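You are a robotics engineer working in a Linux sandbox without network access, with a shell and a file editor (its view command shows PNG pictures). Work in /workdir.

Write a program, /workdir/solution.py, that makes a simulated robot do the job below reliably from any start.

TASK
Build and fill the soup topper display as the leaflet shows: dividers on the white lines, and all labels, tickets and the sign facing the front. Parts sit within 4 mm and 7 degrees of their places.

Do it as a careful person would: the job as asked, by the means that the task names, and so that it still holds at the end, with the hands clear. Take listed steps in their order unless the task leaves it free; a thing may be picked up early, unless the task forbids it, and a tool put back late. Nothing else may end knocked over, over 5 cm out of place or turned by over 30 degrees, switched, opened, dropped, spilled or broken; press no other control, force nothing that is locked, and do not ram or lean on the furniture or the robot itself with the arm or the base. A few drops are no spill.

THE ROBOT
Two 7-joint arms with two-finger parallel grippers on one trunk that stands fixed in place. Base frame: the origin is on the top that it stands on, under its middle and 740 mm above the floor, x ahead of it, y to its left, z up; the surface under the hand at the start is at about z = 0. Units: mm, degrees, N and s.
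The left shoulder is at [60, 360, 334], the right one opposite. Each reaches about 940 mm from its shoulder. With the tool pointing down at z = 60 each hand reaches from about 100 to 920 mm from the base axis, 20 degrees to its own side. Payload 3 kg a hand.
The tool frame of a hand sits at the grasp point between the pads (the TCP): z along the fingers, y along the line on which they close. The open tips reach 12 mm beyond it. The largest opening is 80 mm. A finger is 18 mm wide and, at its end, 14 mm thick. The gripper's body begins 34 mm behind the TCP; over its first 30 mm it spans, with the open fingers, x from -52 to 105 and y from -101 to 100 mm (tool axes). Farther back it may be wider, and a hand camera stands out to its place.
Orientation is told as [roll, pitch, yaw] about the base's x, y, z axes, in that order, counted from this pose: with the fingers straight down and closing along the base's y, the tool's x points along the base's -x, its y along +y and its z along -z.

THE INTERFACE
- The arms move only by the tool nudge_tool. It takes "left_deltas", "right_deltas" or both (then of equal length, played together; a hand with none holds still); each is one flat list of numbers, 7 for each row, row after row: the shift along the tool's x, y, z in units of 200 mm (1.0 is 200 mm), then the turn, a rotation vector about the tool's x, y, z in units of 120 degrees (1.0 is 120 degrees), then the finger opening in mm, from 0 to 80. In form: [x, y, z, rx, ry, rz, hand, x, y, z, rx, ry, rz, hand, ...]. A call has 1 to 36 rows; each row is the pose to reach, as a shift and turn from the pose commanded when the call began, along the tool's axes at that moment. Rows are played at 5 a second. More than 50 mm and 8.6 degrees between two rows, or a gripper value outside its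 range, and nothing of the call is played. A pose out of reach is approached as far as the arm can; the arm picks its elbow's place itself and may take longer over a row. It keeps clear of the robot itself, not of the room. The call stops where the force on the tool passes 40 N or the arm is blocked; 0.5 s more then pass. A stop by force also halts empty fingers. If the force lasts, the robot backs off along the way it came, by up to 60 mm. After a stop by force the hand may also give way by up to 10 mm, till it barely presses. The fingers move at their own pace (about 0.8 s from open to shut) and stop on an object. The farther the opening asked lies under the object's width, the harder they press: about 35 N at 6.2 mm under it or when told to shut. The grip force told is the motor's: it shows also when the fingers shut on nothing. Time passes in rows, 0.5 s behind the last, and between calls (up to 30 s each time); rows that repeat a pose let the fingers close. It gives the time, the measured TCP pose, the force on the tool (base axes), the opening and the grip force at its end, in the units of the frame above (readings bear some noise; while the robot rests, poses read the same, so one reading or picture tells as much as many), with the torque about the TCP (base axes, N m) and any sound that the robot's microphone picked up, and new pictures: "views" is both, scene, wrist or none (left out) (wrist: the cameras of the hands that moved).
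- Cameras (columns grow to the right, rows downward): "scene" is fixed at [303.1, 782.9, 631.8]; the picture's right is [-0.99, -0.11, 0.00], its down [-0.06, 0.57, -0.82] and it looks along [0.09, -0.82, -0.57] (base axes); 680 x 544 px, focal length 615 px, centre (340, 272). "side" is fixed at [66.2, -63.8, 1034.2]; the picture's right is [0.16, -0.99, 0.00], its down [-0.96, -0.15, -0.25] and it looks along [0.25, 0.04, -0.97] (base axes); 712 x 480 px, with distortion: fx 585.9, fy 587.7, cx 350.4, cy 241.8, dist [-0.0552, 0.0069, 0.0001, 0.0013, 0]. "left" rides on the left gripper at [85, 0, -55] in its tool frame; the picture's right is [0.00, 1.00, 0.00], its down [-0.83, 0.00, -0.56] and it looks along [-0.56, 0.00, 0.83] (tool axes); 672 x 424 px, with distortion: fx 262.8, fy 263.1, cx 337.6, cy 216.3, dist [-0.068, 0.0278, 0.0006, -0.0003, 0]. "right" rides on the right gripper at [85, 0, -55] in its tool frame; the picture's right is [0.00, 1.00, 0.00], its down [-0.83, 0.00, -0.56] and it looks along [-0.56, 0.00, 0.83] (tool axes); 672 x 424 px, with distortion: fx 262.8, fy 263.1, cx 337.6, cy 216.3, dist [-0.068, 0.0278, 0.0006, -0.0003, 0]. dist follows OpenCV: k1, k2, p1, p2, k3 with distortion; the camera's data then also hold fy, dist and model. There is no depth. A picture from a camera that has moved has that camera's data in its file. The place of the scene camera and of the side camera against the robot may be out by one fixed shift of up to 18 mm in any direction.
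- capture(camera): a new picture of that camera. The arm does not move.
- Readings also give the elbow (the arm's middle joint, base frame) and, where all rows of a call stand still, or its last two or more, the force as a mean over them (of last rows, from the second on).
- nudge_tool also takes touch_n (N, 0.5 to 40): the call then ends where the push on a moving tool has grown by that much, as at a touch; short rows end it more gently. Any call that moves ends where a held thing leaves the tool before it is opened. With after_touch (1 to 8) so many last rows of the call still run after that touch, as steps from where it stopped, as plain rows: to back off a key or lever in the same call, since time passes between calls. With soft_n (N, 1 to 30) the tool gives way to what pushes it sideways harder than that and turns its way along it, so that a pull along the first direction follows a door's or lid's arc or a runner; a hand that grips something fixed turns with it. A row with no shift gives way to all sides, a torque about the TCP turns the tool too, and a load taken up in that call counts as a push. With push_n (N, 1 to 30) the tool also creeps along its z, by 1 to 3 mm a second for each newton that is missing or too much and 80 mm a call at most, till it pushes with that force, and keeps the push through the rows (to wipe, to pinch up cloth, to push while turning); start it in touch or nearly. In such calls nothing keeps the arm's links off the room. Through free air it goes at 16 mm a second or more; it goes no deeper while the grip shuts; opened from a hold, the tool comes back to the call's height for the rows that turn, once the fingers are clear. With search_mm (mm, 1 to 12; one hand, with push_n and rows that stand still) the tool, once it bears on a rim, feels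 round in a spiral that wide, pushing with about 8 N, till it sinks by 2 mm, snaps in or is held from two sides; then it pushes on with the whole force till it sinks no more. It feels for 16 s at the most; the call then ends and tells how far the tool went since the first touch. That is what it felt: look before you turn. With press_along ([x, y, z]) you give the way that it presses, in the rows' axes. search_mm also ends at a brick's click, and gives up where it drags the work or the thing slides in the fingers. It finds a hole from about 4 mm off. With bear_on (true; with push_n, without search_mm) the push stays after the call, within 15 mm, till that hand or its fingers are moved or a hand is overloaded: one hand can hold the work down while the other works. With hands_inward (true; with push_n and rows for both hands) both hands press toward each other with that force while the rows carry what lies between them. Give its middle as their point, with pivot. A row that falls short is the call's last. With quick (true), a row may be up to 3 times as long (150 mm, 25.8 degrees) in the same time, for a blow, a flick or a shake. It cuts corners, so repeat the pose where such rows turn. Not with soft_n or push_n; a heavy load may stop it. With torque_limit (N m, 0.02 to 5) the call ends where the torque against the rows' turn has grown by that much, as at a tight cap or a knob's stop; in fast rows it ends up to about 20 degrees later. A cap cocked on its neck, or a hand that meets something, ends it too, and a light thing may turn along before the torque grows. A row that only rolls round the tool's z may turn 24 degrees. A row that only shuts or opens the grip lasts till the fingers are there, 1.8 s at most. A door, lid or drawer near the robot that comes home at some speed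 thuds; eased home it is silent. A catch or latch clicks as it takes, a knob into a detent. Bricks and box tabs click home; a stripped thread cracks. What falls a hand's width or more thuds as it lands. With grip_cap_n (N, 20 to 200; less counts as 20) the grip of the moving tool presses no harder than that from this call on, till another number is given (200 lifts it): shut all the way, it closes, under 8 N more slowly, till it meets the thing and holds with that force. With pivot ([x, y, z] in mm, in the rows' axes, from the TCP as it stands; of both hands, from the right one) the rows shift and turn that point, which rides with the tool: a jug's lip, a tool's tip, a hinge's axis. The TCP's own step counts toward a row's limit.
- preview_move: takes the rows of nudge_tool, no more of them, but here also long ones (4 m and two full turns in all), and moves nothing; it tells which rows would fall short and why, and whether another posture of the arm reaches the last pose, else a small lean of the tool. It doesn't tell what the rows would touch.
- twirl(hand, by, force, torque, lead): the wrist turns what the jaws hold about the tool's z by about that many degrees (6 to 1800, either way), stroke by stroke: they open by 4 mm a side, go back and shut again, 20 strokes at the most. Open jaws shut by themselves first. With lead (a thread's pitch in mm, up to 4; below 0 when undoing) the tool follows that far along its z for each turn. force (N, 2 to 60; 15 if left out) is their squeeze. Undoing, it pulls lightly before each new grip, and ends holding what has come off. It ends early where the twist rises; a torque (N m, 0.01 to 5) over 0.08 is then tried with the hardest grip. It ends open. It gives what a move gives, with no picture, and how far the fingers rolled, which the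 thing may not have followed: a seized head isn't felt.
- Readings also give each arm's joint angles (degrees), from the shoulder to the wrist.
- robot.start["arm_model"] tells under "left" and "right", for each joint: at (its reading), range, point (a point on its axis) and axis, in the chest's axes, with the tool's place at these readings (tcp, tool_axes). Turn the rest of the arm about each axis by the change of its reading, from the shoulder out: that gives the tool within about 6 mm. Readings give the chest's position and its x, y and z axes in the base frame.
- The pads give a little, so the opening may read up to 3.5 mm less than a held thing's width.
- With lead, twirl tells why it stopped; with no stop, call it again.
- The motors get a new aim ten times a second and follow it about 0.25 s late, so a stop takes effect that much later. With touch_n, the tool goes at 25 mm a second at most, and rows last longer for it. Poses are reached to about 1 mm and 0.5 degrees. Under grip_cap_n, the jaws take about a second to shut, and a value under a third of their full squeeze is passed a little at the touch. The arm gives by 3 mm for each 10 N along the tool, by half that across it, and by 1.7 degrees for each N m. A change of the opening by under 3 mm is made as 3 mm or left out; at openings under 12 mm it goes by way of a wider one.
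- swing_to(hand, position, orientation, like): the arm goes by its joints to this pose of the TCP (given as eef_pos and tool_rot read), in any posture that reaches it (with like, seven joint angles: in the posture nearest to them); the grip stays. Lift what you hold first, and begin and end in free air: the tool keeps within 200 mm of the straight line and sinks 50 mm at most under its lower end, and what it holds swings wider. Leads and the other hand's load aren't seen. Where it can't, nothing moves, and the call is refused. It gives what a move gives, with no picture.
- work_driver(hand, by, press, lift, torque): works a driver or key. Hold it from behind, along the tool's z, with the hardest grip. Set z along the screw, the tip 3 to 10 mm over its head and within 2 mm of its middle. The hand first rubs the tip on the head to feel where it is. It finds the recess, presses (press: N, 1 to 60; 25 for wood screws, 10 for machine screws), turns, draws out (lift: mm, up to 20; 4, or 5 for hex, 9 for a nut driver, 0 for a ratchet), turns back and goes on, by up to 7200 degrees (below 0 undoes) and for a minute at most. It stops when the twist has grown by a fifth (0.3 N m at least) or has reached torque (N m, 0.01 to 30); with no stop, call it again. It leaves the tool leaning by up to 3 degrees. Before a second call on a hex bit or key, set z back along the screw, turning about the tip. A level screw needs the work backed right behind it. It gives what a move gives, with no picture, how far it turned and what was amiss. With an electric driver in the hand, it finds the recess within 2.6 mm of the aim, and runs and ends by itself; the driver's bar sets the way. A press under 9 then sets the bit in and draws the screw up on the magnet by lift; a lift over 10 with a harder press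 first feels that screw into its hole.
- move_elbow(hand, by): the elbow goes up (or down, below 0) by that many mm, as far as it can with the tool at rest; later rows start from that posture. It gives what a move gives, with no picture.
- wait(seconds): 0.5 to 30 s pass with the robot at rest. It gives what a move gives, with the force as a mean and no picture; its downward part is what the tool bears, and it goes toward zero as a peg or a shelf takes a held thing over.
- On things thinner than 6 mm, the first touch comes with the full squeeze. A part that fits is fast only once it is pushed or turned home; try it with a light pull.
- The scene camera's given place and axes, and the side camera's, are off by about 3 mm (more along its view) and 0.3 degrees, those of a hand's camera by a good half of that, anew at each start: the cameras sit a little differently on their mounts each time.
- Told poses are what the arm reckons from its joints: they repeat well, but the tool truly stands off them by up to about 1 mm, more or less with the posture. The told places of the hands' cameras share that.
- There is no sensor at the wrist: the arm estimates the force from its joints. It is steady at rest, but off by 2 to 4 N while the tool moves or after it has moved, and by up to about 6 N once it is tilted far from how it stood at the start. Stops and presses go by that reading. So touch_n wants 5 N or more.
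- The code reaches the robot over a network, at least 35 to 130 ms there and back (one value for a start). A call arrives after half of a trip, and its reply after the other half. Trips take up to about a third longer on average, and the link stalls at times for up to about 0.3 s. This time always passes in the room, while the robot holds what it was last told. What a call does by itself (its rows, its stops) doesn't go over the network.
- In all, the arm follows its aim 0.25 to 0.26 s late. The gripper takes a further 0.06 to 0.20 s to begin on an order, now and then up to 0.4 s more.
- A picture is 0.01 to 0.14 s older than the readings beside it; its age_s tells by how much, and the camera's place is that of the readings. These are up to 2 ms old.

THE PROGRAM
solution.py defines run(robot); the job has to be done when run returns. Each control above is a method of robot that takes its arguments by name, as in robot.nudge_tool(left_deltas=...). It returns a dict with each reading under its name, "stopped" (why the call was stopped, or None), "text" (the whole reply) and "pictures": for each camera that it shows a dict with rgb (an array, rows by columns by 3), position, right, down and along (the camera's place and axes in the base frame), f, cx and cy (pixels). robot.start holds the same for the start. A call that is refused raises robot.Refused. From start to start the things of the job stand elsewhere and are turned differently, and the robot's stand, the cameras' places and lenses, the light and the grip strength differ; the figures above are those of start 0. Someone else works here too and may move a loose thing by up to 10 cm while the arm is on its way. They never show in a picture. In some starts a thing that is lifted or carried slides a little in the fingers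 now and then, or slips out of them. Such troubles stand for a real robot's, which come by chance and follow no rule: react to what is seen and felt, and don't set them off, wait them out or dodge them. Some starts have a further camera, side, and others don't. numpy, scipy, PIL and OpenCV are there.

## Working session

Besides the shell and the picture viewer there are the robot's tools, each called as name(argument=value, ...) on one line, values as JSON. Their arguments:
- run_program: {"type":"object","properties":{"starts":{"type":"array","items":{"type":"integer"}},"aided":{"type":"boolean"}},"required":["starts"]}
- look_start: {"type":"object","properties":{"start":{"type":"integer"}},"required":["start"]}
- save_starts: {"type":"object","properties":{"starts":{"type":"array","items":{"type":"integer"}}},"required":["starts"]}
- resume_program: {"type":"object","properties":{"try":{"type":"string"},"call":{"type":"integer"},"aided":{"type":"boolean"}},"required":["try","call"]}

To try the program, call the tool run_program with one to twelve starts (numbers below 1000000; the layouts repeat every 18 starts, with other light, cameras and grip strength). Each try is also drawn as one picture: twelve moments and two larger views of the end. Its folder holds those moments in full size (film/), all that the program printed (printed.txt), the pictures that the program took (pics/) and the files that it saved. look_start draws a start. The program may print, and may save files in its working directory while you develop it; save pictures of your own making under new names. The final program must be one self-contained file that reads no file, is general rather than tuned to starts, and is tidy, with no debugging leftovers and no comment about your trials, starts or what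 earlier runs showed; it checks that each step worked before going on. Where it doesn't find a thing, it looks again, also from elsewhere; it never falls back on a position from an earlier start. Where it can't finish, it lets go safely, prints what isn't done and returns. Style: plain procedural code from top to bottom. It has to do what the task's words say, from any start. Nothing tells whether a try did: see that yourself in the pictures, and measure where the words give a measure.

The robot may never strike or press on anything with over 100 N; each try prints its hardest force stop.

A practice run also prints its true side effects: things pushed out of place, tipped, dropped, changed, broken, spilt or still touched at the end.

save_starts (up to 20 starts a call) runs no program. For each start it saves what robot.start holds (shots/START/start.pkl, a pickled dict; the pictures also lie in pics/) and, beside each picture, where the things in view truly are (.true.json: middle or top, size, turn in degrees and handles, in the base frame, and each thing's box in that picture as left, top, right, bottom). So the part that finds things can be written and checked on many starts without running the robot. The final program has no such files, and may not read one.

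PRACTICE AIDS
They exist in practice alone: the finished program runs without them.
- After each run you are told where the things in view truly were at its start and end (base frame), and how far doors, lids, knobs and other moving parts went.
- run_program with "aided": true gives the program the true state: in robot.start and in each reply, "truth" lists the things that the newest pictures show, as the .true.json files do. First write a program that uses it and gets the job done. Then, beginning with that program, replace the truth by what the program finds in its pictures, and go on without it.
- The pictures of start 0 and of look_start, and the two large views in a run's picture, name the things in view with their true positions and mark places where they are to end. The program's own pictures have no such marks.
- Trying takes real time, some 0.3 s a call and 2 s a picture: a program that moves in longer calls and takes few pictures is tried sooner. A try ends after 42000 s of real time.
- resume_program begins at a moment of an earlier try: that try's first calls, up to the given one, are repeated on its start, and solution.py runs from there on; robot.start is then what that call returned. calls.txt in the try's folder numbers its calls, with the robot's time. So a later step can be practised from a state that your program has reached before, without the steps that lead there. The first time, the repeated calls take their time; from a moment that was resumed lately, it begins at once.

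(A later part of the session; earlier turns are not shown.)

```bash
cd /workdir && cat dev/p0*.py dev/p1*.py dev/p2*.py
```

```text
"""Build and fill the soup topper display.

Everything is found with the hand cameras by fitting solid models to the pictures. Each part is
looked at before it is gripped, measured in the fingers and against the base before it is set in,
and checked once it is let go. Units are mm, degrees and N. A thing's own frame has its origin
under its middle, z up and its front towards -x.
"""
from contextlib import suppress
from functools import lru_cache
from itertools import islice
from types import SimpleNamespace

import cv2
import numpy as np
from scipy.ndimage import gaussian_filter1d, maximum_filter1d
from scipy.optimize import linear_sum_assignment
from scipy.spatial import cKDTree
from scipy.spatial.distance import cdist
from scipy.spatial.transform import Rotation


class Record(SimpleNamespace):
    """Named fields; two records are equal only if they are the same one."""
    __eq__, __ne__, __hash__ = object.__eq__, object.__ne__, object.__hash__


class Setback(Exception):
    """A step went wrong; the program looks at things anew and tries again."""


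class NoWay(Setback):
    """A hand cannot get to a place; nothing has moved."""
# ---------------------------------------------------------------- geometry

NEARLY_ONE = np.cos(np.radians(8))


def frame(position=(0, 0, 0), angles=(0, 0, 0)):
    """4x4 pose from a position and roll, pitch, yaw; also for arrays of them."""
    angles = np.asarray(angles, float)
    shape = np.broadcast_shapes(np.shape(position), angles.shape)[:-1]
    pose = np.tile(np.eye(4), (*shape, 1, 1))
    pose[..., :3, :3] = Rotation.from_euler("xyz", angles, degrees=True).as_matrix()
    pose[..., :3, 3] = position
    return pose


def apply(pose, points):
    return np.asarray(points, float) @ pose[:3, :3].T + pose[:3, 3]


def raised(pose, height):
    return frame((0, 0, height)) @ pose


def level(pose):
    """The pose set flat on the bench."""
    return frame((*pose[:2, 3], 0), (0, 0, np.degrees(np.arctan2(pose[1, 0], pose[0, 0]))))


def straightened(pose, least=NEARLY_ONE):
    """The pose without a slight lean: an axis that is nearly vertical becomes vertical."""
    axis = np.argmax(np.abs(pose[2, :3]))
    new = pose.copy()
    if abs(pose[2, axis]) > least:
        turn = Rotation.align_vectors([(0, 0, np.sign(pose[2, axis]))], [pose[:3, axis]])[0]
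        new[:3, :3] = turn.as_matrix() @ pose[:3, :3]
    return new


def is_upright(pose):
    return pose[2, 2] > NEARLY_ONE


def from_axes(position, y, z):
    pose = frame(position)
    pose[:3, :3] = np.c_[np.cross(y, z), y, z]
    return pose


def gap(a, b):
    """Distance and angle between two poses."""
    cosine = (np.sum(a[:3, :3] * b[:3, :3]) - 1) / 2
    return float(np.linalg.norm(a[:3, 3] - b[:3, 3])), float(np.degrees(np.arccos(np.clip(cosine, -1, 1))))


def wrap(angle):
    return (angle + 180.0) % 360.0 - 180.0


def unit(vectors):
    return vectors / np.maximum(np.linalg.norm(vectors, axis=-1, keepdims=True), 1e-9)


def span(middle, width):
    return middle - width / 2, middle + width / 2


def grid(*axes):
    return np.stack(np.meshgrid(*axes, indexing="ij"), -1).reshape(-1, len(axes)).astype(float)


def every_face(centre, normal):
    return True


def top_face(centre, normal):
    return normal[2] > 0.9


def no_face(centre, normal):
    return False


def loft(rings, lit=no_face, tint=(0, 0, 0), step=4.0):
    """A convex solid through stacked rings of corners, with sample points on its edges and faces.

    lit(centre, normal) tells which faces stand out, and tint is the mix of red, green and blue
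    in which they are brighter than what lies around them. A row of edges holds a point, the
    edge's direction, the normals of its two faces, whether these are lit, the tint and a weight.
    A row of spots holds a point, its normal, its area and whether it is lit."""
    rings = np.asarray(rings, float)
    count = rings.shape[1]
    corners = rings.reshape(-1, 3)
    faces = [list(range(count))[::-1], list(range(len(corners) - count, len(corners)))]
    for k in range(0, len(corners) - count, count):
        faces += [[k + i, k + (i + 1) % count, k + count + (i + 1) % count, k + count + i] for i in range(count)]
    centres = np.array([corners[face].mean(0) for face in faces])
    normals = unit(np.array([np.cross(corners[face], corners[np.roll(face, -1)]).sum(0) for face in faces]))
    shown = [bool(lit(centre, normal)) for centre, normal in zip(centres, normals)]
    owner = {(face[i - 1], face[i]): k for k, face in enumerate(faces) for i in range(len(face))}
    edges, spots = [], []
    for (i, j), a in owner.items():
        b = owner[(j, i)]
        if i < j:
            along = corners[j] - corners[i]
            n = max(1, int(np.linalg.norm(along) / step + 0.5))
            shares = (0.35, 0.45, 0.55, 0.65) if count == 4 and n == 1 else (np.arange(n) + 0.5) / n
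            edges += [[*(corners[i] + along * share), *unit(along), *normals[a], *normals[b],
                       shown[a], shown[b], *tint, len(shares) ** -0.5] for share in shares]
    for face, centre, normal, show in zip(faces, centres, normals, shown):
        quads = [corners[face]] if len(face) == 4 else [
            np.array([centre, centre, corners[face[i - 1]], corners[face[i]]]) for i in range(len(face))]
        for a, b, c, d in quads:
            area = np.linalg.norm(np.cross(c - a, d - b)) / 2
            nu, nv = [max(1, int(np.linalg.norm(side) / (2 * step) + 0.7)) for side in (c - d, d - a)]
            spots += [[*((a + (b - a) * u) * (1 - v) + (d + (c - d) * u) * v), *normal, area / (nu * nv), show]
                      for u in (np.arange(nu) + 0.5) / nu for v in (np.arange(nv) + 0.5) / nv]
    return Record(planes=np.c_[normals, (normals * centres).sum(1)], corners=corners,
                  edges=np.array(edges), spots=np.array(spots))


def box(xs, ys, zs, *looks, **options):
    (x0, x1), (y0, y1) = sorted(xs), sorted(ys)
    return loft([[(x0, y0, z), (x1, y0, z), (x1, y1, z), (x0, y1, z)] for z in zs], *looks, **options)


def lathe(profile, *looks, sides, **options):
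    turn = np.arange(sides) * 2 * np.pi / sides
    rings = [np.c_[r * np.cos(turn), r * np.sin(turn), np.full(sides, z)] for r, z in profile]
    return loft(rings, *looks, **options)
# ---------------------------------------------------------------- the things and their places

DOWN = np.diag([-1.0, 1.0, -1.0, 1.0])  # the tool with all three angles at zero
FLIPS = frame(angles=[(0, 0, 0), (0, 0, 180), (180, 0, 0), (0, 180, 0)])

BRIGHT, DARK = (0.33, 0.33, 0.33), (-0.33, -0.33, -0.33)
TINT = {"red": (1, -0.5, -0.5), "yellow": (0, 1, -1), "green": (-1.3, 2, -0.7), "teal": (-2.5, 2.5, 0),
        "wood": (1, 0, -1), "white": (0, 0, 1), "paper": (3, 0, -2.7), "grey": (-1.5, 0, 0.9)}
HUES = {"red": (4, 13, 0.33), "yellow": (45, 10, 0.45), "green": (102, 28, 0.2), "teal": (146, 18, 0.14),
        "wood": (27, 8, 0.2)}  # hue, its leeway, least saturation

FLOOR = 12.0  # top of the base plate
LINES = (-72.0, -36.0, 24.0, 72.0)
LANES = {"green": -54.0, "yellow": -6.0, "red": 48.0}
TICKET_X, SIGN_X, PRODUCT_X, TEETH_X = -79.0, 75.0, 21.5, 43.0

BLOCK_TOP = 10.0
RAILS = frame([(0, y, BLOCK_TOP) for y in (-63, -21, 21, 63)])  # where the block holds the dividers,
HOLDERS = frame([(-98, y, BLOCK_TOP) for y in (-63, 0, 63)])  # the tickets
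STAND = frame((98, 0, BLOCK_TOP))  # and the sign

BACK_WALL, RIGHT_WALL, LEFT_EDGE, FRONT_EDGE = 375.0, -600.0, 600.0, -400.0  # of the bench, from the base


def grips_at(point, bearings, width, cost=0.0, spare=12.0):
    """Tool poses in a thing's frame: at one point, from the given bearings and at every pitch."""
    return [Record(pose=frame(point, (0, pitch, bearing)) @ DOWN, width=width, cost=cost, spare=spare, sink=0)
            for bearing in bearings for pitch in range(-180, 180, 10)]


def model(colour, size, solids, grips=(), pinches=(), prints=(), squeeze=200):
    """A kind of thing. Its first solid is the one that shows its colour.

    grips are for when it stands; pinches (a point and an axis) tell where it can be held when it has
    fallen. prints holds the ink on its front and on its back: half width, bottom and top of each
    patch as shares of the face, and how dense it is."""
    edges = np.vstack([solid.edges for solid in solids])
    spots = np.random.default_rng(0).permutation(solids[0].spots[solids[0].spots[:, 7] > 0])
    spots[:, 6] *= max(1, len(spots) / 600)
    cloud = np.vstack([edges[:, :3]] + [np.r_[solid.corners, solid.spots[:, :3]] for solid in solids])
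    cloud = cloud[np.unique(np.round(cloud / 3), axis=0, return_index=True)[1]]
    bounds = np.array([np.c_[solid.corners.min(0), solid.corners.max(0)].ravel() for solid in solids])
    return Record(colour=colour, size=np.array(size, float), middle=np.array([0, 0, size[2] / 2]),
                  heart=bounds[0].reshape(3, 2).mean(1), solids=solids, bounds=bounds, cloud=cloud,
                  spots=spots[:600], edges=edges[edges[:, 12:14].any(1)],
                  grips=grips, pinches=pinches, prints=prints, squeeze=squeeze)


def base_model():
    solids = [box((-90, 90), (-100, 100), (0, FLOOR), every_face, DARK, step=7)]
    solids += [box((-40, 40), span(y, 3), (FLOOR - 0.1, FLOOR), top_face, BRIGHT, step=7) for y in LINES]
    for side in (1, -1):
        solids.append(box((side * 53.3, side * 57), (-94, 94), (FLOOR, 30.5), top_face, BRIGHT, step=7))
        solids += [box((side * TEETH_X, side * 53.3), span(y, 7), (FLOOR, 27.6), top_face, BRIGHT)
                   for y in range(-90, 91, 12)]
        solids.append(box(span(SIGN_X, 14.8), span(side * 60, 16.7), (FLOOR, 40.6), top_face, BRIGHT, step=3))
        solids.append(box(span(SIGN_X, 7.1), span(side * 60, 9.2), (40.5, 40.6), top_face, DARK, step=3))
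    for y in LANES.values():
        solids.append(box(span(TICKET_X, 10.9), span(y, 39.7), (FLOOR, 23.4), top_face, BRIGHT))
        solids.append(box(span(TICKET_X, 4.4), span(y, 33.3), (23.3, 23.4), top_face, DARK))
    kind = model("dark", (180, 200, FLOOR), solids)
    x, z = np.abs(kind.edges[:, 0]), kind.edges[:, 2]
    kind.edges = kind.edges[~((x > 52) & (x < 54) & (z > 20))]  # where the teeth meet the walls
    return kind


def block_model():
    solids = [box((-115, 115), (-90, 90), (0, BLOCK_TOP), every_face, TINT["wood"], step=8)]
    solids += [box((-30, 30), span(y, 17), (BLOCK_TOP, 20)) for y in RAILS[:, 1, 3]]
    solids += [box(span(x, 12), span(y, 41), (BLOCK_TOP, 20)) for x, y in HOLDERS[:, :2, 3]]
    solids += [box(span(STAND[0, 3], 15), span(y, 17), (BLOCK_TOP, 36)) for y in (-60, 60)]
    return model("wood", (230, 180, BLOCK_TOP), solids)


def leaflet_model():
    rings = [[(x0, -210, z), (x1, -210, z), (x1, 210, z), (x0, 210, z)] for x0, x1, z in ((-96, 96, 0), (68, 76, 265))]
    return model("paper", (192, 420, 265), [loft(rings, lambda c, n: n[0] < -0.5, TINT["paper"], step=12)])


def divider_model():
    solids = [box((-52, 52), (-2, 2), (0, 38), every_face, TINT["white"])]
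    grips = [grip for x in (0, -25, 25) for grip in grips_at((x, 0, 31), (0, 180), 4, abs(x))]
    pinches = [((x, 0, 19), (0, 0, 1), 38) for x in (-34, 34, -46, 46, -20, 20, 0)]
    pinches += [((x, 0, z), (0, 1, 0), 4) for x in (0, -22, 22, -44, 44) for z in (7, 31)]
    return model("white", (104, 4, 38), solids, grips, pinches)


def ticket_model(colour):
    solid = box((-1.5, 1.5), (-16, 16), (0, 40), every_face, TINT[colour], step=2.5)
    grips = grips_at((0, 0, 35), (90, -90), 3) + grips_at((0, 0, 35), (0, 180), 32, 90, spare=8)
    pinches = [((0, 0, z), (0, 1, 0), 32) for z in (30, 12)] + [((0, 0, z), (1, 0, 0), 3) for z in (35, 5)]
    pinches += [((0, y, 20), (1, 0, 0), 3) for y in (-11, 11)] + [((0, 0, 20), (0, 0, 1), 40)]
    prints = ([(0.44, 0.34, 0.63, 0.8), (0.3, 0.69, 0.79, 0.4), (0.3, 0.86, 0.96, 0.4)], [])
    return model(colour, (3, 32, 40), [solid], grips, pinches, prints)


def sign_model():
    solids = [box((-3, 3), (-85, 85), (102, 146), every_face, TINT["teal"])]
    solids += [box((-3, 3), span(y, 8), (0, 102), every_face, TINT["grey"]) for y in (-60, 60)]
    grips = [grip for side in (1, -1) for grip in grips_at((0, side * 25, 134), (-90 * side,), 6, spare=24)]
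    pinches = [((0, y, 124), (0, 0, 1), 44) for y in (-38, 38, 0)]
    pinches += [((0, y, z), (1, 0, 0), 6) for y, z in ((-25, 134), (25, 134), (-73, 124), (73, 124))]
    pinches += [((0, y, 75), (0, 1, 0), 8) for y in (-60, 60)]
    return model("teal", (6, 170, 146), solids, grips, pinches, ([(0.44, 0.3, 0.7, 0.5)], []))


def carton_model(colour, width, height):
    solid = box((-20, 20), span(0, width), (0, height), lambda c, n: n[0] < 0.5, TINT[colour])
    grips = grips_at((0, 0, height - 8), (0, 180), width, spare=14)
    grips += grips_at((0, 0, height - 8), (90, -90), 40, 15, spare=14)
    pinches = [((0, 0, z), axis, across) for z in (height - 14, height / 2, 14)
               for axis, across in (((1, 0, 0), 40), ((0, 1, 0), width))]
    front = [(0.36, 0.88, 0.94, 0.3), (0.27, 0.7, 0.81, 0.6), (0.32, 0.53, 0.65, 0.6), (0.14, 0.34, 0.45, 0.25),
             (0.2, 0.23, 0.33, 0.9)]
    back = [(0.42, 0.4, 0.95, 0.1), (0.34, 0.11, 0.29, 0.45)]
    return model(colour, (40, width, height), [solid], grips, pinches, (front, back), squeeze=20)


def bottle_model():
    def unlabelled(centre, normal):
        return not (16 < centre[2] < 63 and normal[0] < -np.cos(np.radians(67.5)))

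    profile = [(18, 0), (20, 3), (20, 16), (20, 63), (20, 70), (15.3, 82), (11, 89)]
    body = lathe(profile, unlabelled, TINT["red"], sides=32, step=5)
    cap = lathe([(12.3, 89), (12.3, 106)], every_face, DARK, sides=24)
    body.spots = body.spots[body.spots[:, 2] < 82]  # the cap hides the neck
    grips = [grip for bearing in range(-180, 180, 20)  # the label's edge shows best from a little aside
             for grip in grips_at((0, 0, 105), (bearing,), 24.6, abs(abs(bearing) - 40) / 2, spare=14)]
    turns = np.radians(np.arange(0, 180, 15))
    pinches = [((0, 0, z), (np.cos(turn), np.sin(turn), 0), across)
               for z, across in ((97, 24.6), (55, 40), (25, 40)) for turn in turns]
    return model("red", (40, 40, 106), [body, cap], grips, pinches)


def pad_edges(opening):
    """Edges of the dark finger pads that the hand's camera sees, in the tool frame, as loft gives edges."""
    lines = (((9.2, 2, 8.8), (9.2, 7.5, 8.8)), ((9.2, 9, 7.3), (9.2, 9, -4.7)),
             ((7.2, 7.9, -6.15), (-6, 7.9, -6.15)), ((-8, 6.9, -6.15), (-8, 2, -6.15)))
    rows = []
    for side in (1, -1):
        for start, end in (np.array(lines) + (0, opening / 2, 0)) * (1, side, 1):
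            rows += [[*point, *unit(start - end) * side, 1, 0, -1, 0, 0, 0, 1, 0, *DARK, 1]
                     for point in np.linspace(start, end, 6)]
    return np.array(rows)


BASE, BLOCK, LEAFLET, DIVIDER, SIGN = base_model(), block_model(), leaflet_model(), divider_model(), sign_model()
PLATE = model("dark", BASE.size, BASE.solids[:1])
TICKETS = {colour: ticket_model(colour) for colour in LANES}
HERB, CROUTON, BOTTLE = carton_model("green", 28, 62), carton_model("yellow", 52, 92), bottle_model()
PRODUCTS = {"herb carton": HERB, "crouton carton": CROUTON, "chili bottle": BOTTLE}
RAIL_GRIPS = [grip for y in RAILS[:, 1, 3] for grip in grips_at((0, y, 25), (0, 180), 17, abs(y) / 4, spare=10)]
ARM_FOOT = model(None, (150, 150, 400), [lathe([(72, 0), (58, 80), (58, 400)], sides=20, step=8)])
MAST = model(None, (110, 110, 900), [lathe([(52, 0), (52, 45), (45, 105)], sides=16, step=8),
                                     box((-130, 45), (-36, 36), (50, 110), step=8),
                                     box((-90, -25), (-25, 25), (110, 900), step=12)])


def new_thing(name, kind, pose=None):
    """A thing on the bench. If the base or block carries it, on is that one and place its seat there.

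    If a hand holds it, in_tool is its pose in that hand. Its pose is None while it is lost.
    misses are the tool poses at which the fingers have failed to get it, drawn_from the places of its drags."""
    return Record(name=name, kind=kind, pose=pose, last_pose=pose, on=None, place=None,
                  hand=None, in_tool=None, grip=None, views=[], misses=[], drawn_from=[])


def lose(thing):
    thing.pose, thing.on, thing.place, thing.hand, thing.views = None, None, None, None, []


def put(cell, thing, pose):
    """Note a new pose of a thing, and of all that it carries."""
    for other in cell.things:
        if other.on is thing and other.pose is not None:
            put(cell, other, pose @ np.linalg.inv(thing.last_pose) @ other.pose)
    thing.pose = thing.last_pose = pose


def settled(kind, pose):
    """The pose let down on the bench, if it is just above it."""
    lowest = apply(pose, kind.cloud)[:, 2].min()
    return raised(pose, -lowest) if lowest < 5 else pose


def resting(kind, pose):
    """The pose moved, without a turn, to lie on the bench with its coloured part over the origin."""
    return frame((*-apply(pose, kind.heart)[:2], -apply(pose, kind.cloud)[:, 2].min())) @ pose


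def flips_of(kind, pose):
    """The four poses in which a thing's coloured part takes up the same room."""
    return list(pose @ frame(kind.heart) @ FLIPS @ frame(-kind.heart))


def height_of(thing):
    return apply(thing.pose, thing.kind.middle)[2]


def others(cell, *but):
    return [thing for thing in cell.things if thing.pose is not None and thing not in but]


def is_product(thing):
    return thing.kind in PRODUCTS.values()


def new_seat(carrier, place, cost=0.0):
    """A place for a thing, in the frame of the base or the block, or with no carrier on the bench."""
    return Record(carrier=carrier, place=place, cost=cost)


def seat_pose(seat):
    return seat.place if seat.carrier is None else seat.carrier.pose @ seat.place
```

```bash
cd /workdir && cat dev/p3*.py dev/p4*.py
```

```text
# ---------------------------------------------------------------- moving the arms

SIDE = {"left": 1, "right": -1}
OTHER = {"left": "right", "right": "left"}


def tool_at(station):
    """Tool pose of a station: x, y, z, roll, pitch and a yaw that is not wrapped."""
    return frame(station[:3], station[3:]) @ DOWN


def tool_now(cell, hand):
    return tool_at([*cell.readings[hand + "_eef_pos"], *cell.readings[hand + "_tool_rot"]])


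def joints_now(cell, hand):
    return np.array(cell.readings[hand + "_joint angles"])


def station_of(cell, hand, pose, roll_joint=-45.0):
    """The station of a tool pose whose yaw keeps the last joint nearest to the given angle."""
    angles = Rotation.from_matrix((pose @ DOWN)[:3, :3]).as_euler("xyz", degrees=True)
    outward = apply(pose, (0, 0, -200)) - cell.shoulder[hand]
    middle = np.degrees(np.arctan2(outward[1], outward[0])) + SIDE[hand] * roll_joint
    return np.r_[pose[:3, 3], angles[:2], middle + wrap(angles[2] - middle)]


def station_now(cell, hand):
    return station_of(cell, hand, tool_now(cell, hand), joints_now(cell, hand)[6])


def between(stations, step, turn):
    """Stations along a path, without its first, no farther apart than step and turn."""
    path = []
    for a, b in zip(stations, stations[1:]):
        change = np.subtract(b, a)
        count = int(max(np.linalg.norm(change[:3]) / step, np.linalg.norm(change[3:] * (2, 1, 1)) / turn)) + 1
        path += [a + change * (k + 1) / count for k in range(count)]
    return path


def rows_for(cell, hand, path):
    back = np.linalg.inv(tool_now(cell, hand))
    rows = []
    for station in path:
        local = back @ tool_at(station)
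        turn = Rotation.from_matrix(local[:3, :3]).as_rotvec(degrees=True)
        rows += [*local[:3, 3] / 200, *turn / 120, cell.opening[hand]]
    return {hand + "_deltas": [float(value) for value in rows]}


def move(cell, hand, stations, step=40.0, **options):
    """Go through the stations; True if the hand got to the last one without a stop."""
    cell.parked[hand] = False
    path = between([station_now(cell, hand), *stations], step, 7.5)
    path.append(path[-1])
    while path:
        count = len(path) if len(path) <= 22 else 20
        goal = tool_at(path[count - 1])
        leeway = 3 + 0.015 * gap(tool_now(cell, hand), goal)[0]
        cell.readings = cell.robot.nudge_tool(**rows_for(cell, hand, path[:count]), **options)
        follow_load(cell, hand)
        shift, turn = gap(tool_now(cell, hand), goal)
        if cell.readings["stopped"] or shift > leeway or turn > 2.5:
            log("   move ended", hand, shift, turn, path[count - 1], joints_now(cell, hand), cell.readings[hand + "_ft_force"])  #dev
            return False
        path = path[count:]
    return True


def go(cell, hand, *tools, step=25):
    """A short straight move through tool poses."""
    joint = joints_now(cell, hand)[6]
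    if not move(cell, hand, [station_of(cell, hand, tool, joint) for tool in tools], step):
        raise Setback("the " + hand + " hand was stopped")


def feel_to(cell, hand, tool, step, force=7):
    """Go to a tool pose, but stop at a touch; gives how far short of it the hand ends."""
    way = unit((tool - tool_now(cell, hand))[:3, 3])
    move(cell, hand, [station_of(cell, hand, tool, joints_now(cell, hand)[6])], step, touch_n=force)
    return (tool - tool_now(cell, hand))[:3, 3] @ way


def straight_down(cell, hand):
    """Which way is down, in the tool's axes."""
    return (-tool_now(cell, hand)[2, :3]).tolist()


def held_by(cell, hand):
    return next((thing for thing in cell.things if thing.hand == hand), None)


def grips_well(cell, hand, grip):
    return max(0.6, grip.width - 5) < cell.readings[hand + "_grip_width"] < grip.width + 3


def follow_load(cell, hand):
    """Note where the hand has taken its load, and whether it still has it."""
    thing = held_by(cell, hand)
    if thing is not None:
        put(cell, thing, tool_now(cell, hand) @ thing.in_tool)
        if not grips_well(cell, hand, thing.grip) or "left the tool" in (cell.readings["stopped"] or ""):
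            log("SLIP", thing.name, thing.pose[:3, 3], cell.readings[hand + "_grip_width"])  #dev
            lose(thing)
            raise Setback("the " + thing.name + " left the fingers")


def set_fingers(cell, hand, opening, **options):
    """Open or shut the fingers on the spot."""
    cell.opening[hand] = float(np.clip(opening, 0, 80))
    cell.readings = cell.robot.nudge_tool(**rows_for(cell, hand, [station_now(cell, hand)] * 3), **options)


def arm_model(start, hand):
    """An arm's joints and its tool, as they stand at the start, in the base frame."""
    told, chest = start["arm_model"][hand], frame(start["chest position"])
    chest[:3, :3] = np.transpose(start["chest axes"])
    return Record(at=np.array(told["at"]), limits=np.transpose(told["range"]), points=apply(chest, told["point"]),
                  axes=unit(told["axis"] @ chest[:3, :3].T), tool=chest @ from_axes(told["tcp"], *told["tool_axes"][1:]))


def arm_pose(arm, angles):
    """The tool's pose at these joint angles, and the axis and the place of each joint."""
    links = np.tile(np.eye(4), (8, 1, 1))
    links[1:, :3, :3] = Rotation.from_rotvec(arm.axes * (angles - arm.at)[:, None], degrees=True).as_matrix()
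    links[1:, :3, 3] = arm.points - np.einsum("kij,kj->ki", links[1:, :3, :3], arm.points)
    for k in range(1, 8):
        links[k] = links[k - 1] @ links[k]
    axes, points = [np.einsum("kij,kj->ki", links[:7, :3, :3], part) for part in (arm.axes, arm.points)]
    return links[7] @ arm.tool, axes, points + links[:7, :3, 3]


def elbow_limit(cell, hand):
    """The least y for an elbow, which keeps it off the wall on the right."""
    return min(bench(cell)[1][0] + 122, cell.readings[hand + "_elbow"][1] - 3)


def joints_for(cell, hand, angles, goal, free=np.ones(7)):
    """The nearest joint angles for a tool pose close by; None if out of reach or the elbow nears the wall."""
    arm = cell.arm[hand]
    for _ in range(2):
        tool, axes, points = arm_pose(arm, angles)
        turn = Rotation.from_matrix(goal[:3, :3] @ tool[:3, :3].T).as_rotvec()
        error = np.r_[(goal - tool)[:3, 3] / 1000, turn]
        rates = np.c_[np.cross(axes, tool[:3, 3] - points) / 1000, axes].T * free
        wanted = angles + np.degrees(np.linalg.pinv(rates) @ error)
        rates[:, wanted != np.clip(wanted, *arm.limits)] = 0
        angles = np.clip(angles + np.degrees(np.linalg.pinv(rates) @ error), *arm.limits)
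    if points[3, 1] < elbow_limit(cell, hand) or np.linalg.norm(error[:3]) > 0.02 or np.linalg.norm(turn) > 0.1:
        if free.all(): log("   arm cannot follow", hand, goal[:3, 3], np.int32(angles), points[3, 1])  #dev
        return None
    return angles


def arm_follows(cell, hand, stations):
    """Whether the arm, moving its joints as little as it can, gets along a way."""
    angles = joints_now(cell, hand)
    for station in between([station_now(cell, hand), *stations], 40, 10):
        angles = joints_for(cell, hand, angles, tool_at(station))
        if angles is None:
            return False
    return True


def in_reach(cell, hand, stations):
    """Whether the arm can go through the stations, by our own reckoning and by the robot's."""
    if not arm_follows(cell, hand, stations):
        return False
    path = between([station_now(cell, hand), *stations], 400.0, 60.0)
    try:
        text = cell.robot.preview_move(**rows_for(cell, hand, path))["text"]
    except cell.robot.Refused:
        return False
    if "fall short" in text: log("   preview:", len(path), text[:170])  #dev
    return "fall short" not in text
# ---------------------------------------------------------------- seeing

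STANDING = (25, 25, 0.8, 0.2, 0.2, 20)  # how far x, y, z and the three angles may be from the guess
FILL = {"wood": 15, "dark": 11, "paper": 31}  # pixels: print and small parts are closed over
BLUR = {"paper": 2.0, "white": 1.2}  # pixels: faint colours are taken from more of them


def grey_of(rgb):
    """The colour that grey has in a picture, which is mostly bench."""
    pixels = rgb[::4, ::4].reshape(-1, 3) + 1.0
    return np.median(pixels / pixels.mean(1, keepdims=True), 0)


def finger_solids(opening):
    """The parts of the hand that its camera sees."""
    inner = opening / 2
    return [box((-x, x), (side * (inner + y0), side * (inner + y1)), zs, step=100)
            for x, y0, y1, zs in ((10, 0, 15, (-9, 12.5)), (11, 3, 22, (-22, -8)), (12, 8, 30, (-40, -20)))
            for side in (1, -1)] + [box((-16, 16), (-100, 100), (-70, -34), step=100)]


def told_camera(picture):
    camera = frame(picture["position"])
    camera[:3, :3] = Rotation.from_matrix(np.c_[picture["right"], picture["down"], picture["along"]]).as_matrix()
    return camera


def make_view(cell, hand, picture):
    told, opening = told_camera(picture), cell.readings[hand + "_grip_width"]
    grey = cell.grey.setdefault(hand, grey_of(picture["rgb"]))
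    return Record(
        hand=hand, rgb=picture["rgb"], gain=np.float32(1 / (grey * np.median(picture["rgb"][::4, ::4]))),
        told=told, camera=told @ cell.correction[hand], tool=told @ np.linalg.inv(cell.mount[hand]),
        lens=(picture["f"], picture.get("fy", picture["f"]), picture["cx"] - 0.5, picture["cy"] - 0.5),
        dist=picture.get("dist", (0,) * 5), opening=opening, fingers=finger_solids(opening), evidence={})


def look(cell, hand):
    return make_view(cell, hand, cell.robot.capture(camera=hand)["pictures"][hand])


def project(view, points, camera=None):
    """Pixels of points in the base frame; points behind the camera land far outside."""
    camera = view.camera if camera is None else camera
    local = (points - camera[:3, 3]) @ camera[:3, :3]
    depth = np.maximum(local[..., 2], 1e-3)
    x, y = np.clip(local[..., 0] / depth, -3, 3), np.clip(local[..., 1] / depth, -3, 3)
    (fx, fy, cx, cy), (k1, k2, p1, p2, k3) = view.lens, view.dist
    r = x * x + y * y
    scale = np.maximum(1 + r * (k1 + r * (k2 + r * k3)), 0.7)
    x, y = x * scale + 2 * p1 * x * y + p2 * (r + 2 * x * x), y * scale + p1 * (r + 2 * y * y) + 2 * p2 * x * y
    return np.stack([fx * x + cx, fy * y + cy], -1)


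def sample(image, pixels, method=cv2.INTER_LINEAR):
    pixels = np.asarray(pixels, np.float32)
    return cv2.remap(image, pixels[..., 0], pixels[..., 1], method)


def evidence(view, colour):
    """For each pixel, from 0 to 1: how much it looks like the colour."""
    if colour not in view.evidence:
        rgb = cv2.GaussianBlur(view.rgb * view.gain, (0, 0), BLUR.get(colour, 0.8))
        hue, saturation, value = cv2.split(cv2.cvtColor(rgb, cv2.COLOR_RGB2HSV))
        warmth = (rgb[..., 0] - rgb[..., 2]) / (value + 0.01)
        if colour in HUES:
            middle, leeway, least = HUES[colour]
            terms = [(leeway - np.abs(wrap(hue - middle))) / 4, (saturation - least) / 0.1, (value - 0.12) / 0.08]
        elif colour == "paper":
            terms = [(warmth - 0.035) / 0.03, (0.16 - saturation) / 0.05, (value - 0.7) / 0.2]
        elif colour == "white":  # bright, or in shade warmer than the grey around it with its glow from other things
            grey = np.float32(saturation < 0.16)
            glow = cv2.blur(grey * np.maximum(warmth, 0), (121, 121)) / (cv2.blur(grey, (121, 121)) + 0.15)
            terms = [(warmth - glow - 0.018) / 0.02 + np.maximum(value - 1.35, 0) / 0.2,
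                     (0.22 - saturation) / 0.08, (value - 0.4) / 0.2]
        else:
            around = cv2.morphologyEx(value, cv2.MORPH_CLOSE, np.ones((45, 45)))
            terms = [(0.72 - value / (around + 0.01)) / 0.2, (0.85 - value) / 0.2, (0.25 - saturation) / 0.1]
        found = np.uint8(255 * np.prod(np.clip(np.array(terms) + 0.5, 0, 1), 0))
        filled = cv2.getStructuringElement(cv2.MORPH_ELLIPSE, (FILL.get(colour, 1),) * 2)
        view.evidence[colour] = cv2.morphologyEx(found, cv2.MORPH_CLOSE, filled)
    return view.evidence[colour] / np.float32(255)


def open_area(cell, view, thing, place):
    """1 where the picture can tell about a thing at that place, 0 where something else is in the way."""
    area = np.ones(view.rgb.shape[:2], np.float32)
    area[-24:] = 0
    eye = view.camera[:3, 3]
    covers = [(view.fingers, view.tool)]
    for other in others(cell, thing, cell.base, cell.block):
        nearer = np.linalg.norm(apply(other.pose, other.kind.middle) - eye) < np.linalg.norm(place - eye)
        alike = other.kind.colour == thing.kind.colour or thing.kind is DIVIDER
        if alike or other.on is thing or (nearer and other is not cell.leaflet):
            covers.append((other.kind.solids, other.pose))
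    for solids, pose in covers:
        for solid in solids:
            points = apply(pose, np.r_[solid.corners, solid.edges[:, :3]])
            points = points[(points - eye) @ view.camera[:3, 2] > 5]
            if len(points):
                hull = cv2.convexHull(np.int32(np.round(project(view, points))))
                cv2.fillConvexPoly(area, hull, 0)
                cv2.polylines(area, [hull], True, 0, 3)
    return area


def pixel_scale(view, points, normals):
    """How many pixels a square millimetre of surface covers at each point."""
    rays = view.camera[:3, 3] - points
    return np.maximum((rays * normals).sum(-1), 0) / np.linalg.norm(rays, axis=-1) ** 3 * view.lens[0] ** 2


def coverage(views, images, kind, poses, count=600):
    """For each pose, the sum of the images over the pixels that the thing's colour would cover."""
    spots, turned = kind.spots[:count], poses[:, :3, :3].transpose(0, 2, 1)
    points, normals = spots[:, :3] @ turned + poses[:, None, :3, 3], spots[:, 3:6] @ turned
    total = sum(sample(image, project(view, points)) * pixel_scale(view, points, normals)
                for view, image in zip(views, images))
    return total @ spots[:, 6] * len(kind.spots) / len(spots)


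def votes(cell, views, thing, place):
    """Images that are 1 on the thing's colour, -1 beside it, and 0 where nothing can be told."""
    return [(2 * evidence(view, thing.kind.colour) - 1) * open_area(cell, view, thing, place) for view in views]


def colour_match(cell, views, thing, pose):
    """The share of the thing's pixels that have its colour, and how many pixels can be seen."""
    spots, found, seen = thing.kind.spots, 0.0, 0.0
    points, normals = apply(pose, spots[:, :3]), spots[:, 3:6] @ pose[:3, :3].T
    for view in views:
        pixels, area = project(view, points)[None], open_area(cell, view, thing, apply(pose, thing.kind.middle))
        sizes = spots[:, 6] * pixel_scale(view, points, normals) * sample(area, pixels)[0]
        sizes *= in_sight(cell, view, thing, points)
        found, seen = found + sizes @ sample(evidence(view, thing.kind.colour), pixels)[0], seen + sizes.sum()
    return found / max(seen, 1.0), seen


def climb(views, images, kind, pose, anchor, steps, rounds=3):
    """Shift and turn a pose about the anchor's axes, in ever finer steps, to the best coverage."""
    moves = grid(*[(0, -step, step) if step else (0,) for step in steps])
    for _ in range(rounds):
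        for _ in range(8):
            shifts = frame(moves[:, :3], moves[:, 3:])
            poses = anchor @ shifts @ np.linalg.inv(anchor) @ pose
            scores = coverage(views, images, kind, poses)
            best = int(np.argmax(scores))
            pose, anchor = poses[best], anchor @ shifts[best]
            if best == 0:
                break
        moves = moves / 2
    return scores[best], pose


def best_turn(views, images, kind, pose):
    """The best of all turns of a thing about the vertical, each shifted to where it fits best."""
    for step in (max(8, kind.size.max() / 10), 3):
        centre = frame(apply(pose, kind.middle))
        moves = grid((0, -step, step), (0, -step, step), (0,), (0,), (0,), np.arange(0, 360, 15))
        poses = centre @ frame(moves[:, :3], moves[:, 3:]) @ np.linalg.inv(centre) @ pose
        pose = poses[np.argmax(coverage(views, images, kind, poses))]
        score, pose = climb(views, images, kind, pose, frame(apply(pose, kind.middle)), (step, step, 0, 0, 0, 8), 2)
    return score, pose


def tumble(views, images, kind, pose, rounds):
    """Shift and turn a pose at random about every axis, ever less, to the best coverage."""
    chance, sizes = np.random.default_rng(1), np.array([4.0, 4, 5, 10, 10, 10])
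    for _ in range(rounds):
        moves = chance.normal(size=(40, 6)) * sizes * np.linspace(0, 1.3, 40)[:, None]
        centre = frame(apply(pose, kind.heart))
        poses = centre @ frame(moves[:, :3], moves[:, 3:]) @ np.linalg.inv(centre) @ pose
        scores = coverage(views, images, kind, poses, 200)
        pose, sizes = poses[np.argmax(scores)], sizes * 0.93
    return scores.max(), pose


def likely_places(cell, views, thing, height, region, count):
    """The places in a region (least and most x and y) where the thing's colour gathers."""
    xs, ys = np.arange(*region[0], 5.0), np.arange(*region[1], 5.0)
    points = grid(xs, ys, (height,)).reshape(len(xs), len(ys), 3)
    found, seen = 0, 0
    for view in views:
        area, pixels = open_area(cell, view, thing, view.camera[:3, 3]), project(view, points)
        found = found + sample(evidence(view, thing.kind.colour) * area, pixels)
        seen = seen + sample(area, pixels)
    share = cv2.GaussianBlur(np.float32(found / (seen + 0.5)), (0, 0), np.median(thing.kind.size) / 20)
    peaks = np.argwhere((share >= cv2.dilate(share, np.ones((7, 7)))) & (share > 0.08))
    return [points[i, j] for i, j in sorted(peaks, key=lambda p: -share[p[0], p[1]])[:count]]


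def hidden(eye, points, solids, pose, grow):
    """Which points lie behind one of the solids, as seen from the eye."""
    eye, rays = (eye - pose[:3, 3]) @ pose[:3, :3], (points - eye) @ pose[:3, :3]
    covered = np.zeros(len(points), bool)
    for solid in solids:
        normals = solid.planes[:, :3]
        rate = rays @ normals.T
        rate[np.abs(rate) < 1e-9] = 1e-9
        reach = (solid.planes[:, 3] + grow - normals @ eye) / rate
        covered |= np.where(rate < 0, reach, 0).max(1) < np.minimum(np.where(rate > 0, reach, 1).min(1), 1)
    return covered


def in_sight(cell, view, thing, points):
    """Which points of a thing are in the picture, with nothing else before them."""
    height, width = view.rgb.shape[:2]
    pixels = project(view, points)
    keep = (pixels > 6).all(1) & (pixels < (width - 6, height - 8)).all(1)
    covers = [(view.fingers, view.tool, 0.5)] + [(other.kind.solids, other.pose, 1.2) for other in others(cell, thing)]
    for solids, place, grow in covers:
        keep[keep] = ~hidden(view.camera[:3, 3], points[keep], solids, place, grow)
    return keep


def print_misfit(cell, views, thing, pose):
    """By how much the ink on a thing's front and back differs from the ink that this pose would show."""
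    (x0, x1, y0, y1, z0, z1), error, total = thing.kind.bounds[0], 0.0, 50.0
    across, up = grid(np.linspace(-0.42, 0.42, 22), np.linspace(0.04, 0.96, 40)).T
    for side, patches in zip((-1, 1), thing.kind.prints):
        points = apply(pose, np.c_[np.full(len(up), side * x1), across * (y1 - y0), z0 + up * (z1 - z0)])
        wanted = np.zeros(len(up))
        for half, low, high, density in patches:
            wanted[(np.abs(across) < half) & (up > low) & (up < high)] = density
        for view in views:
            ray = view.camera[:3, 3] - points.mean(0)
            facing = side * pose[:3, 0] @ unit(ray)
            keep = in_sight(cell, view, thing, points)
            if facing > 0.25 and (keep & (wanted == 0)).sum() > 60:
                colours = sample(view.rgb * view.gain, project(view, points[keep])[None])[0]
                plain = np.median(colours[wanted[keep] == 0], 0)
                ink = np.clip(1.5 * np.abs(colours - plain).sum(1) / (plain.sum() + 0.3), 0, 1)
                weight = (facing * 200 / np.linalg.norm(ray)) ** 2
                error += weight * np.sum((ink - wanted[keep]) ** 2 - (ink - ink.mean()) ** 2)
                total += weight * keep.sum()
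    return error / total


def outline(cell, view, thing, pose):
    """The edge points of a thing that the view can show, each with its lit side to the left.

    Of a held thing, which is close to the camera, the creases between its faces count too."""
    edges, eye = thing.kind.edges.copy(), view.camera[:3, 3]
    points = apply(pose, edges[:, :3])
    rays = unit(eye - points) @ pose[:3, :3]
    first = ((edges[:, 6:9] * rays).sum(1) > 0.02) & (edges[:, 12] > 0)
    second = ((edges[:, 9:12] * rays).sum(1) > 0.02) & (edges[:, 13] > 0)
    crease = first & second & ((edges[:, 6:9] * edges[:, 9:12]).sum(1) < 0.5) & (thing.hand == view.hand)
    upper = edges[:, 9:12] @ pose[2, :3] > edges[:, 6:9] @ pose[2, :3]
    edges[np.where(crease, upper, second), 3:6] *= -1
    keep = (first != second) | crease
    keep[keep] = ~hidden(eye, points[keep], thing.kind.solids, pose, -0.5)
    keep[keep] = in_sight(cell, view, thing, points[keep])
    return edges[keep]


def edge_normals(view, edges, pose):
    points = apply(pose, edges[:, :3])
    pixels = project(view, points)
    along = unit(project(view, points + 0.1 * edges[:, 3:6] @ pose[:3, :3].T) - pixels)
    return pixels, along, np.c_[-along[:, 1], along[:, 0]]


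def edge_slopes(view, edges, pose, offsets):
    """How steeply the tint falls off at each offset, in steps of half a pixel, across each edge point."""
    pixels, along, normal = edge_normals(view, edges, pose)
    lines = pixels[:, None] + normal[:, None] * offsets[None, :, None]
    image = view.rgb * view.gain
    profile = sum(sample(image, lines + k * along[:, None], cv2.INTER_CUBIC) for k in (-1, 0, 1)) / 3
    return pixels, normal, -2 * gaussian_filter1d((profile * edges[:, None, 14:17]).sum(-1), 1.2, axis=1, order=1)


def edge_weights(slope):
    """From 0 to 1: how much of an edge a slope is; one that is darker on its lit side counts half."""
    return np.clip(slope / 0.1, 0, 1) + np.clip(-slope / 0.2, 0, 0.5)


def find_edges(view, edges, pose, reach, either=False):
    """Search across each edge point; gives the pixels found, the normals there and their weights.

    With either, edges that are darker on their lit side are found too."""
    offsets = np.arange(-reach - 2.5, reach + 2.51, 0.5)
    pixels, normal, slope = edge_slopes(view, edges, pose, offsets)
    size = np.maximum(slope, -0.5 * slope) if either else slope
    peaks = np.where(size >= maximum_filter1d(size, 3, axis=1), size, 0)
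    best = (peaks * np.exp(-0.5 * (offsets / reach) ** 2))[:, 4:-4].argmax(1) + 4
    rows = np.arange(len(edges))
    before, peak, after = size[rows, best - 1], peaks[rows, best], size[rows, best + 1]
    offset = offsets[best] + np.clip(0.25 * (before - after) / np.minimum(before - 2 * peak + after, -1e-6), -0.3, 0.3)
    return pixels + normal * offset[:, None], normal, np.where(peak > 0.025, edge_weights(slope[rows, best]), 0)


def fit(cell, views, thing, guess, spread, anchor=None, reaches=(6, 4, 2.5, 1.5, 1.5), start=np.zeros(6)):
    """Fit a thing's edges to the pictures; gives its pose and the share of its edges that were found.

    spread tells how far it may be from the guess, along and about the axes of the anchor.
    A seventh unknown is by how many pixels blur makes the lit faces swell."""
    anchor = frame(guess[:3, 3]) if anchor is None else anchor
    local = np.linalg.inv(anchor) @ guess
    state, prior, support = np.r_[start, 0.0], 1 / np.square([*spread, 0.5]), 0.0
    for k, reach in enumerate(reaches):
        trials = state[:6] + np.r_[np.zeros((1, 6)), 0.01 * np.eye(6)]
        trials = anchor @ frame(trials[:, :3], trials[:, 3:]) @ local
        if k % 2 == 0:
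            outlines = [(view, outline(cell, view, thing, trials[0])) for view in views]
            outlines = [(view, edges) for view, edges in outlines if len(edges)]
        if sum(len(edges) for _, edges in outlines) < 6:
            return guess, 0.0
        errors, weights = [], []
        for view, edges in outlines:
            pixels, normal, weight = find_edges(view, edges, trials[0], reach, thing.hand == view.hand)
            errors.append([((project(view, apply(trial, edges[:, :3])) - pixels) * normal).sum(1) for trial in trials])
            weights.append(weight)
        errors, weights = np.hstack(errors), np.concatenate(weights)
        slopes = np.c_[(errors[1:] - errors[0]).T / 0.01, np.ones(len(weights))]
        errors, step = errors[0] + state[6], np.zeros(7)
        for scale in (reach, reach / 2, reach / 4, reach / 4):
            trust = weights / (1 + ((errors + slopes @ step) / scale) ** 2) / 0.5 ** 2
            step = -np.linalg.solve(slopes.T * trust @ slopes + np.diag(prior), slopes.T * trust @ errors + prior * state)
        state += step
        worth = np.concatenate([edges[:, 17] for _, edges in outlines])
        support = (worth * np.minimum(1.2 * weights, 1)) @ (np.abs(errors + slopes @ step) < 1) / worth.sum()
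    fit.swell = state[6]  #dev
    return anchor @ frame(state[:3], state[3:6]) @ local, support


def edge_scores(view, edges, guess, anchor, moves):
    """For shifts and turns about the anchor's axes: how well each edge point then meets an edge of the picture."""
    offsets = np.arange(-70, 70.1, 0.5)
    pixels, normal, slope = edge_slopes(view, edges, guess, offsets)
    strength = gaussian_filter1d(edge_weights(slope), 2.5, axis=1)
    poses = anchor @ frame(moves[:, :3], moves[:, 3:]) @ np.linalg.inv(anchor) @ guess
    moved = project(view, edges[:, :3] @ poses[:, :3, :3].transpose(0, 2, 1) + poses[:, None, :3, 3])
    index = np.clip(np.round(2 * (((moved - pixels) * normal).sum(-1) - offsets[0])), 0, len(offsets) - 1)
    return strength[np.arange(len(edges)), index.astype(int)]


def best_shifts(cell, view, thing, guess, axes):
    """The few of a grid of shifts and turns at which a thing's edges meet the picture's best."""
    edges, moves, best = outline(cell, view, thing, guess), grid(*axes), []
    if len(edges) < 6:
        return moves[:1]
    scores = edge_scores(view, edges, guess, guess, moves) @ edges[:, 17]
    for _ in range(3):
        best.append(moves[np.argmax(scores)])
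        scores[np.linalg.norm(moves - best[-1], axis=1) < 3] = 0
    return best


def search(cell, views, thing, region, count):
    """The upright pose on the bench that explains the pictures best."""
    best = (0.0, None)
    height = np.average(thing.kind.spots[:, 2], weights=thing.kind.spots[:, 6])
    for place in likely_places(cell, views, thing, height, region, count):
        images, pose = votes(cell, views, thing, place), frame((*place[:2], 0))
        if thing.kind is LEAFLET:
            found = climb(views, images, thing.kind, pose, frame(place), (30, 30, 0, 0, 0, 6), 4)
        else:
            found = best_turn(views, images, thing.kind, pose)
        best = max(best, found, key=lambda pair: pair[0])
    return best[1]


def same_place(kind, first, second):
    """Whether a thing's coloured part takes up about the same room in two poses."""
    first, second = [apply(pose, kind.solids[0].corners) for pose in (first, second)]
    return cKDTree(first).query(second)[0].max() < 8


def search_all_ways(cell, views, thing, region, guesses):
    """The few poses, standing, lying or leaning, in which a thing covers its colour in the pictures best."""
    kind, starts = thing.kind, list(guesses)
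    turns = np.tile(np.eye(4), (500, 1, 1))
    turns[:, :3, :3] = Rotation.random(500, 2).as_matrix()
    turns = turns @ frame(-kind.heart)
    for height in (5, 20, 35, 55, 80, 110):
        for place in likely_places(cell, views, thing, height, region, 2):
            poses = frame(place) @ turns
            scores = coverage(views, votes(cell, views, thing, place), kind, poses, 100)
            starts += list(poses[np.argsort(-scores)[:2]])
    for rounds, count in ((8, 10), (30, 5)):
        found = [tumble(views, votes(cell, views, thing, apply(pose, kind.heart)), kind, pose, rounds)
                 for pose in starts]
        starts = []
        for score, pose in sorted(found, key=lambda pair: -pair[0]):
            if score > 0 and len(starts) < count and not any(same_place(kind, pose, other) for other in starts):
                starts.append(pose)
    return starts
```

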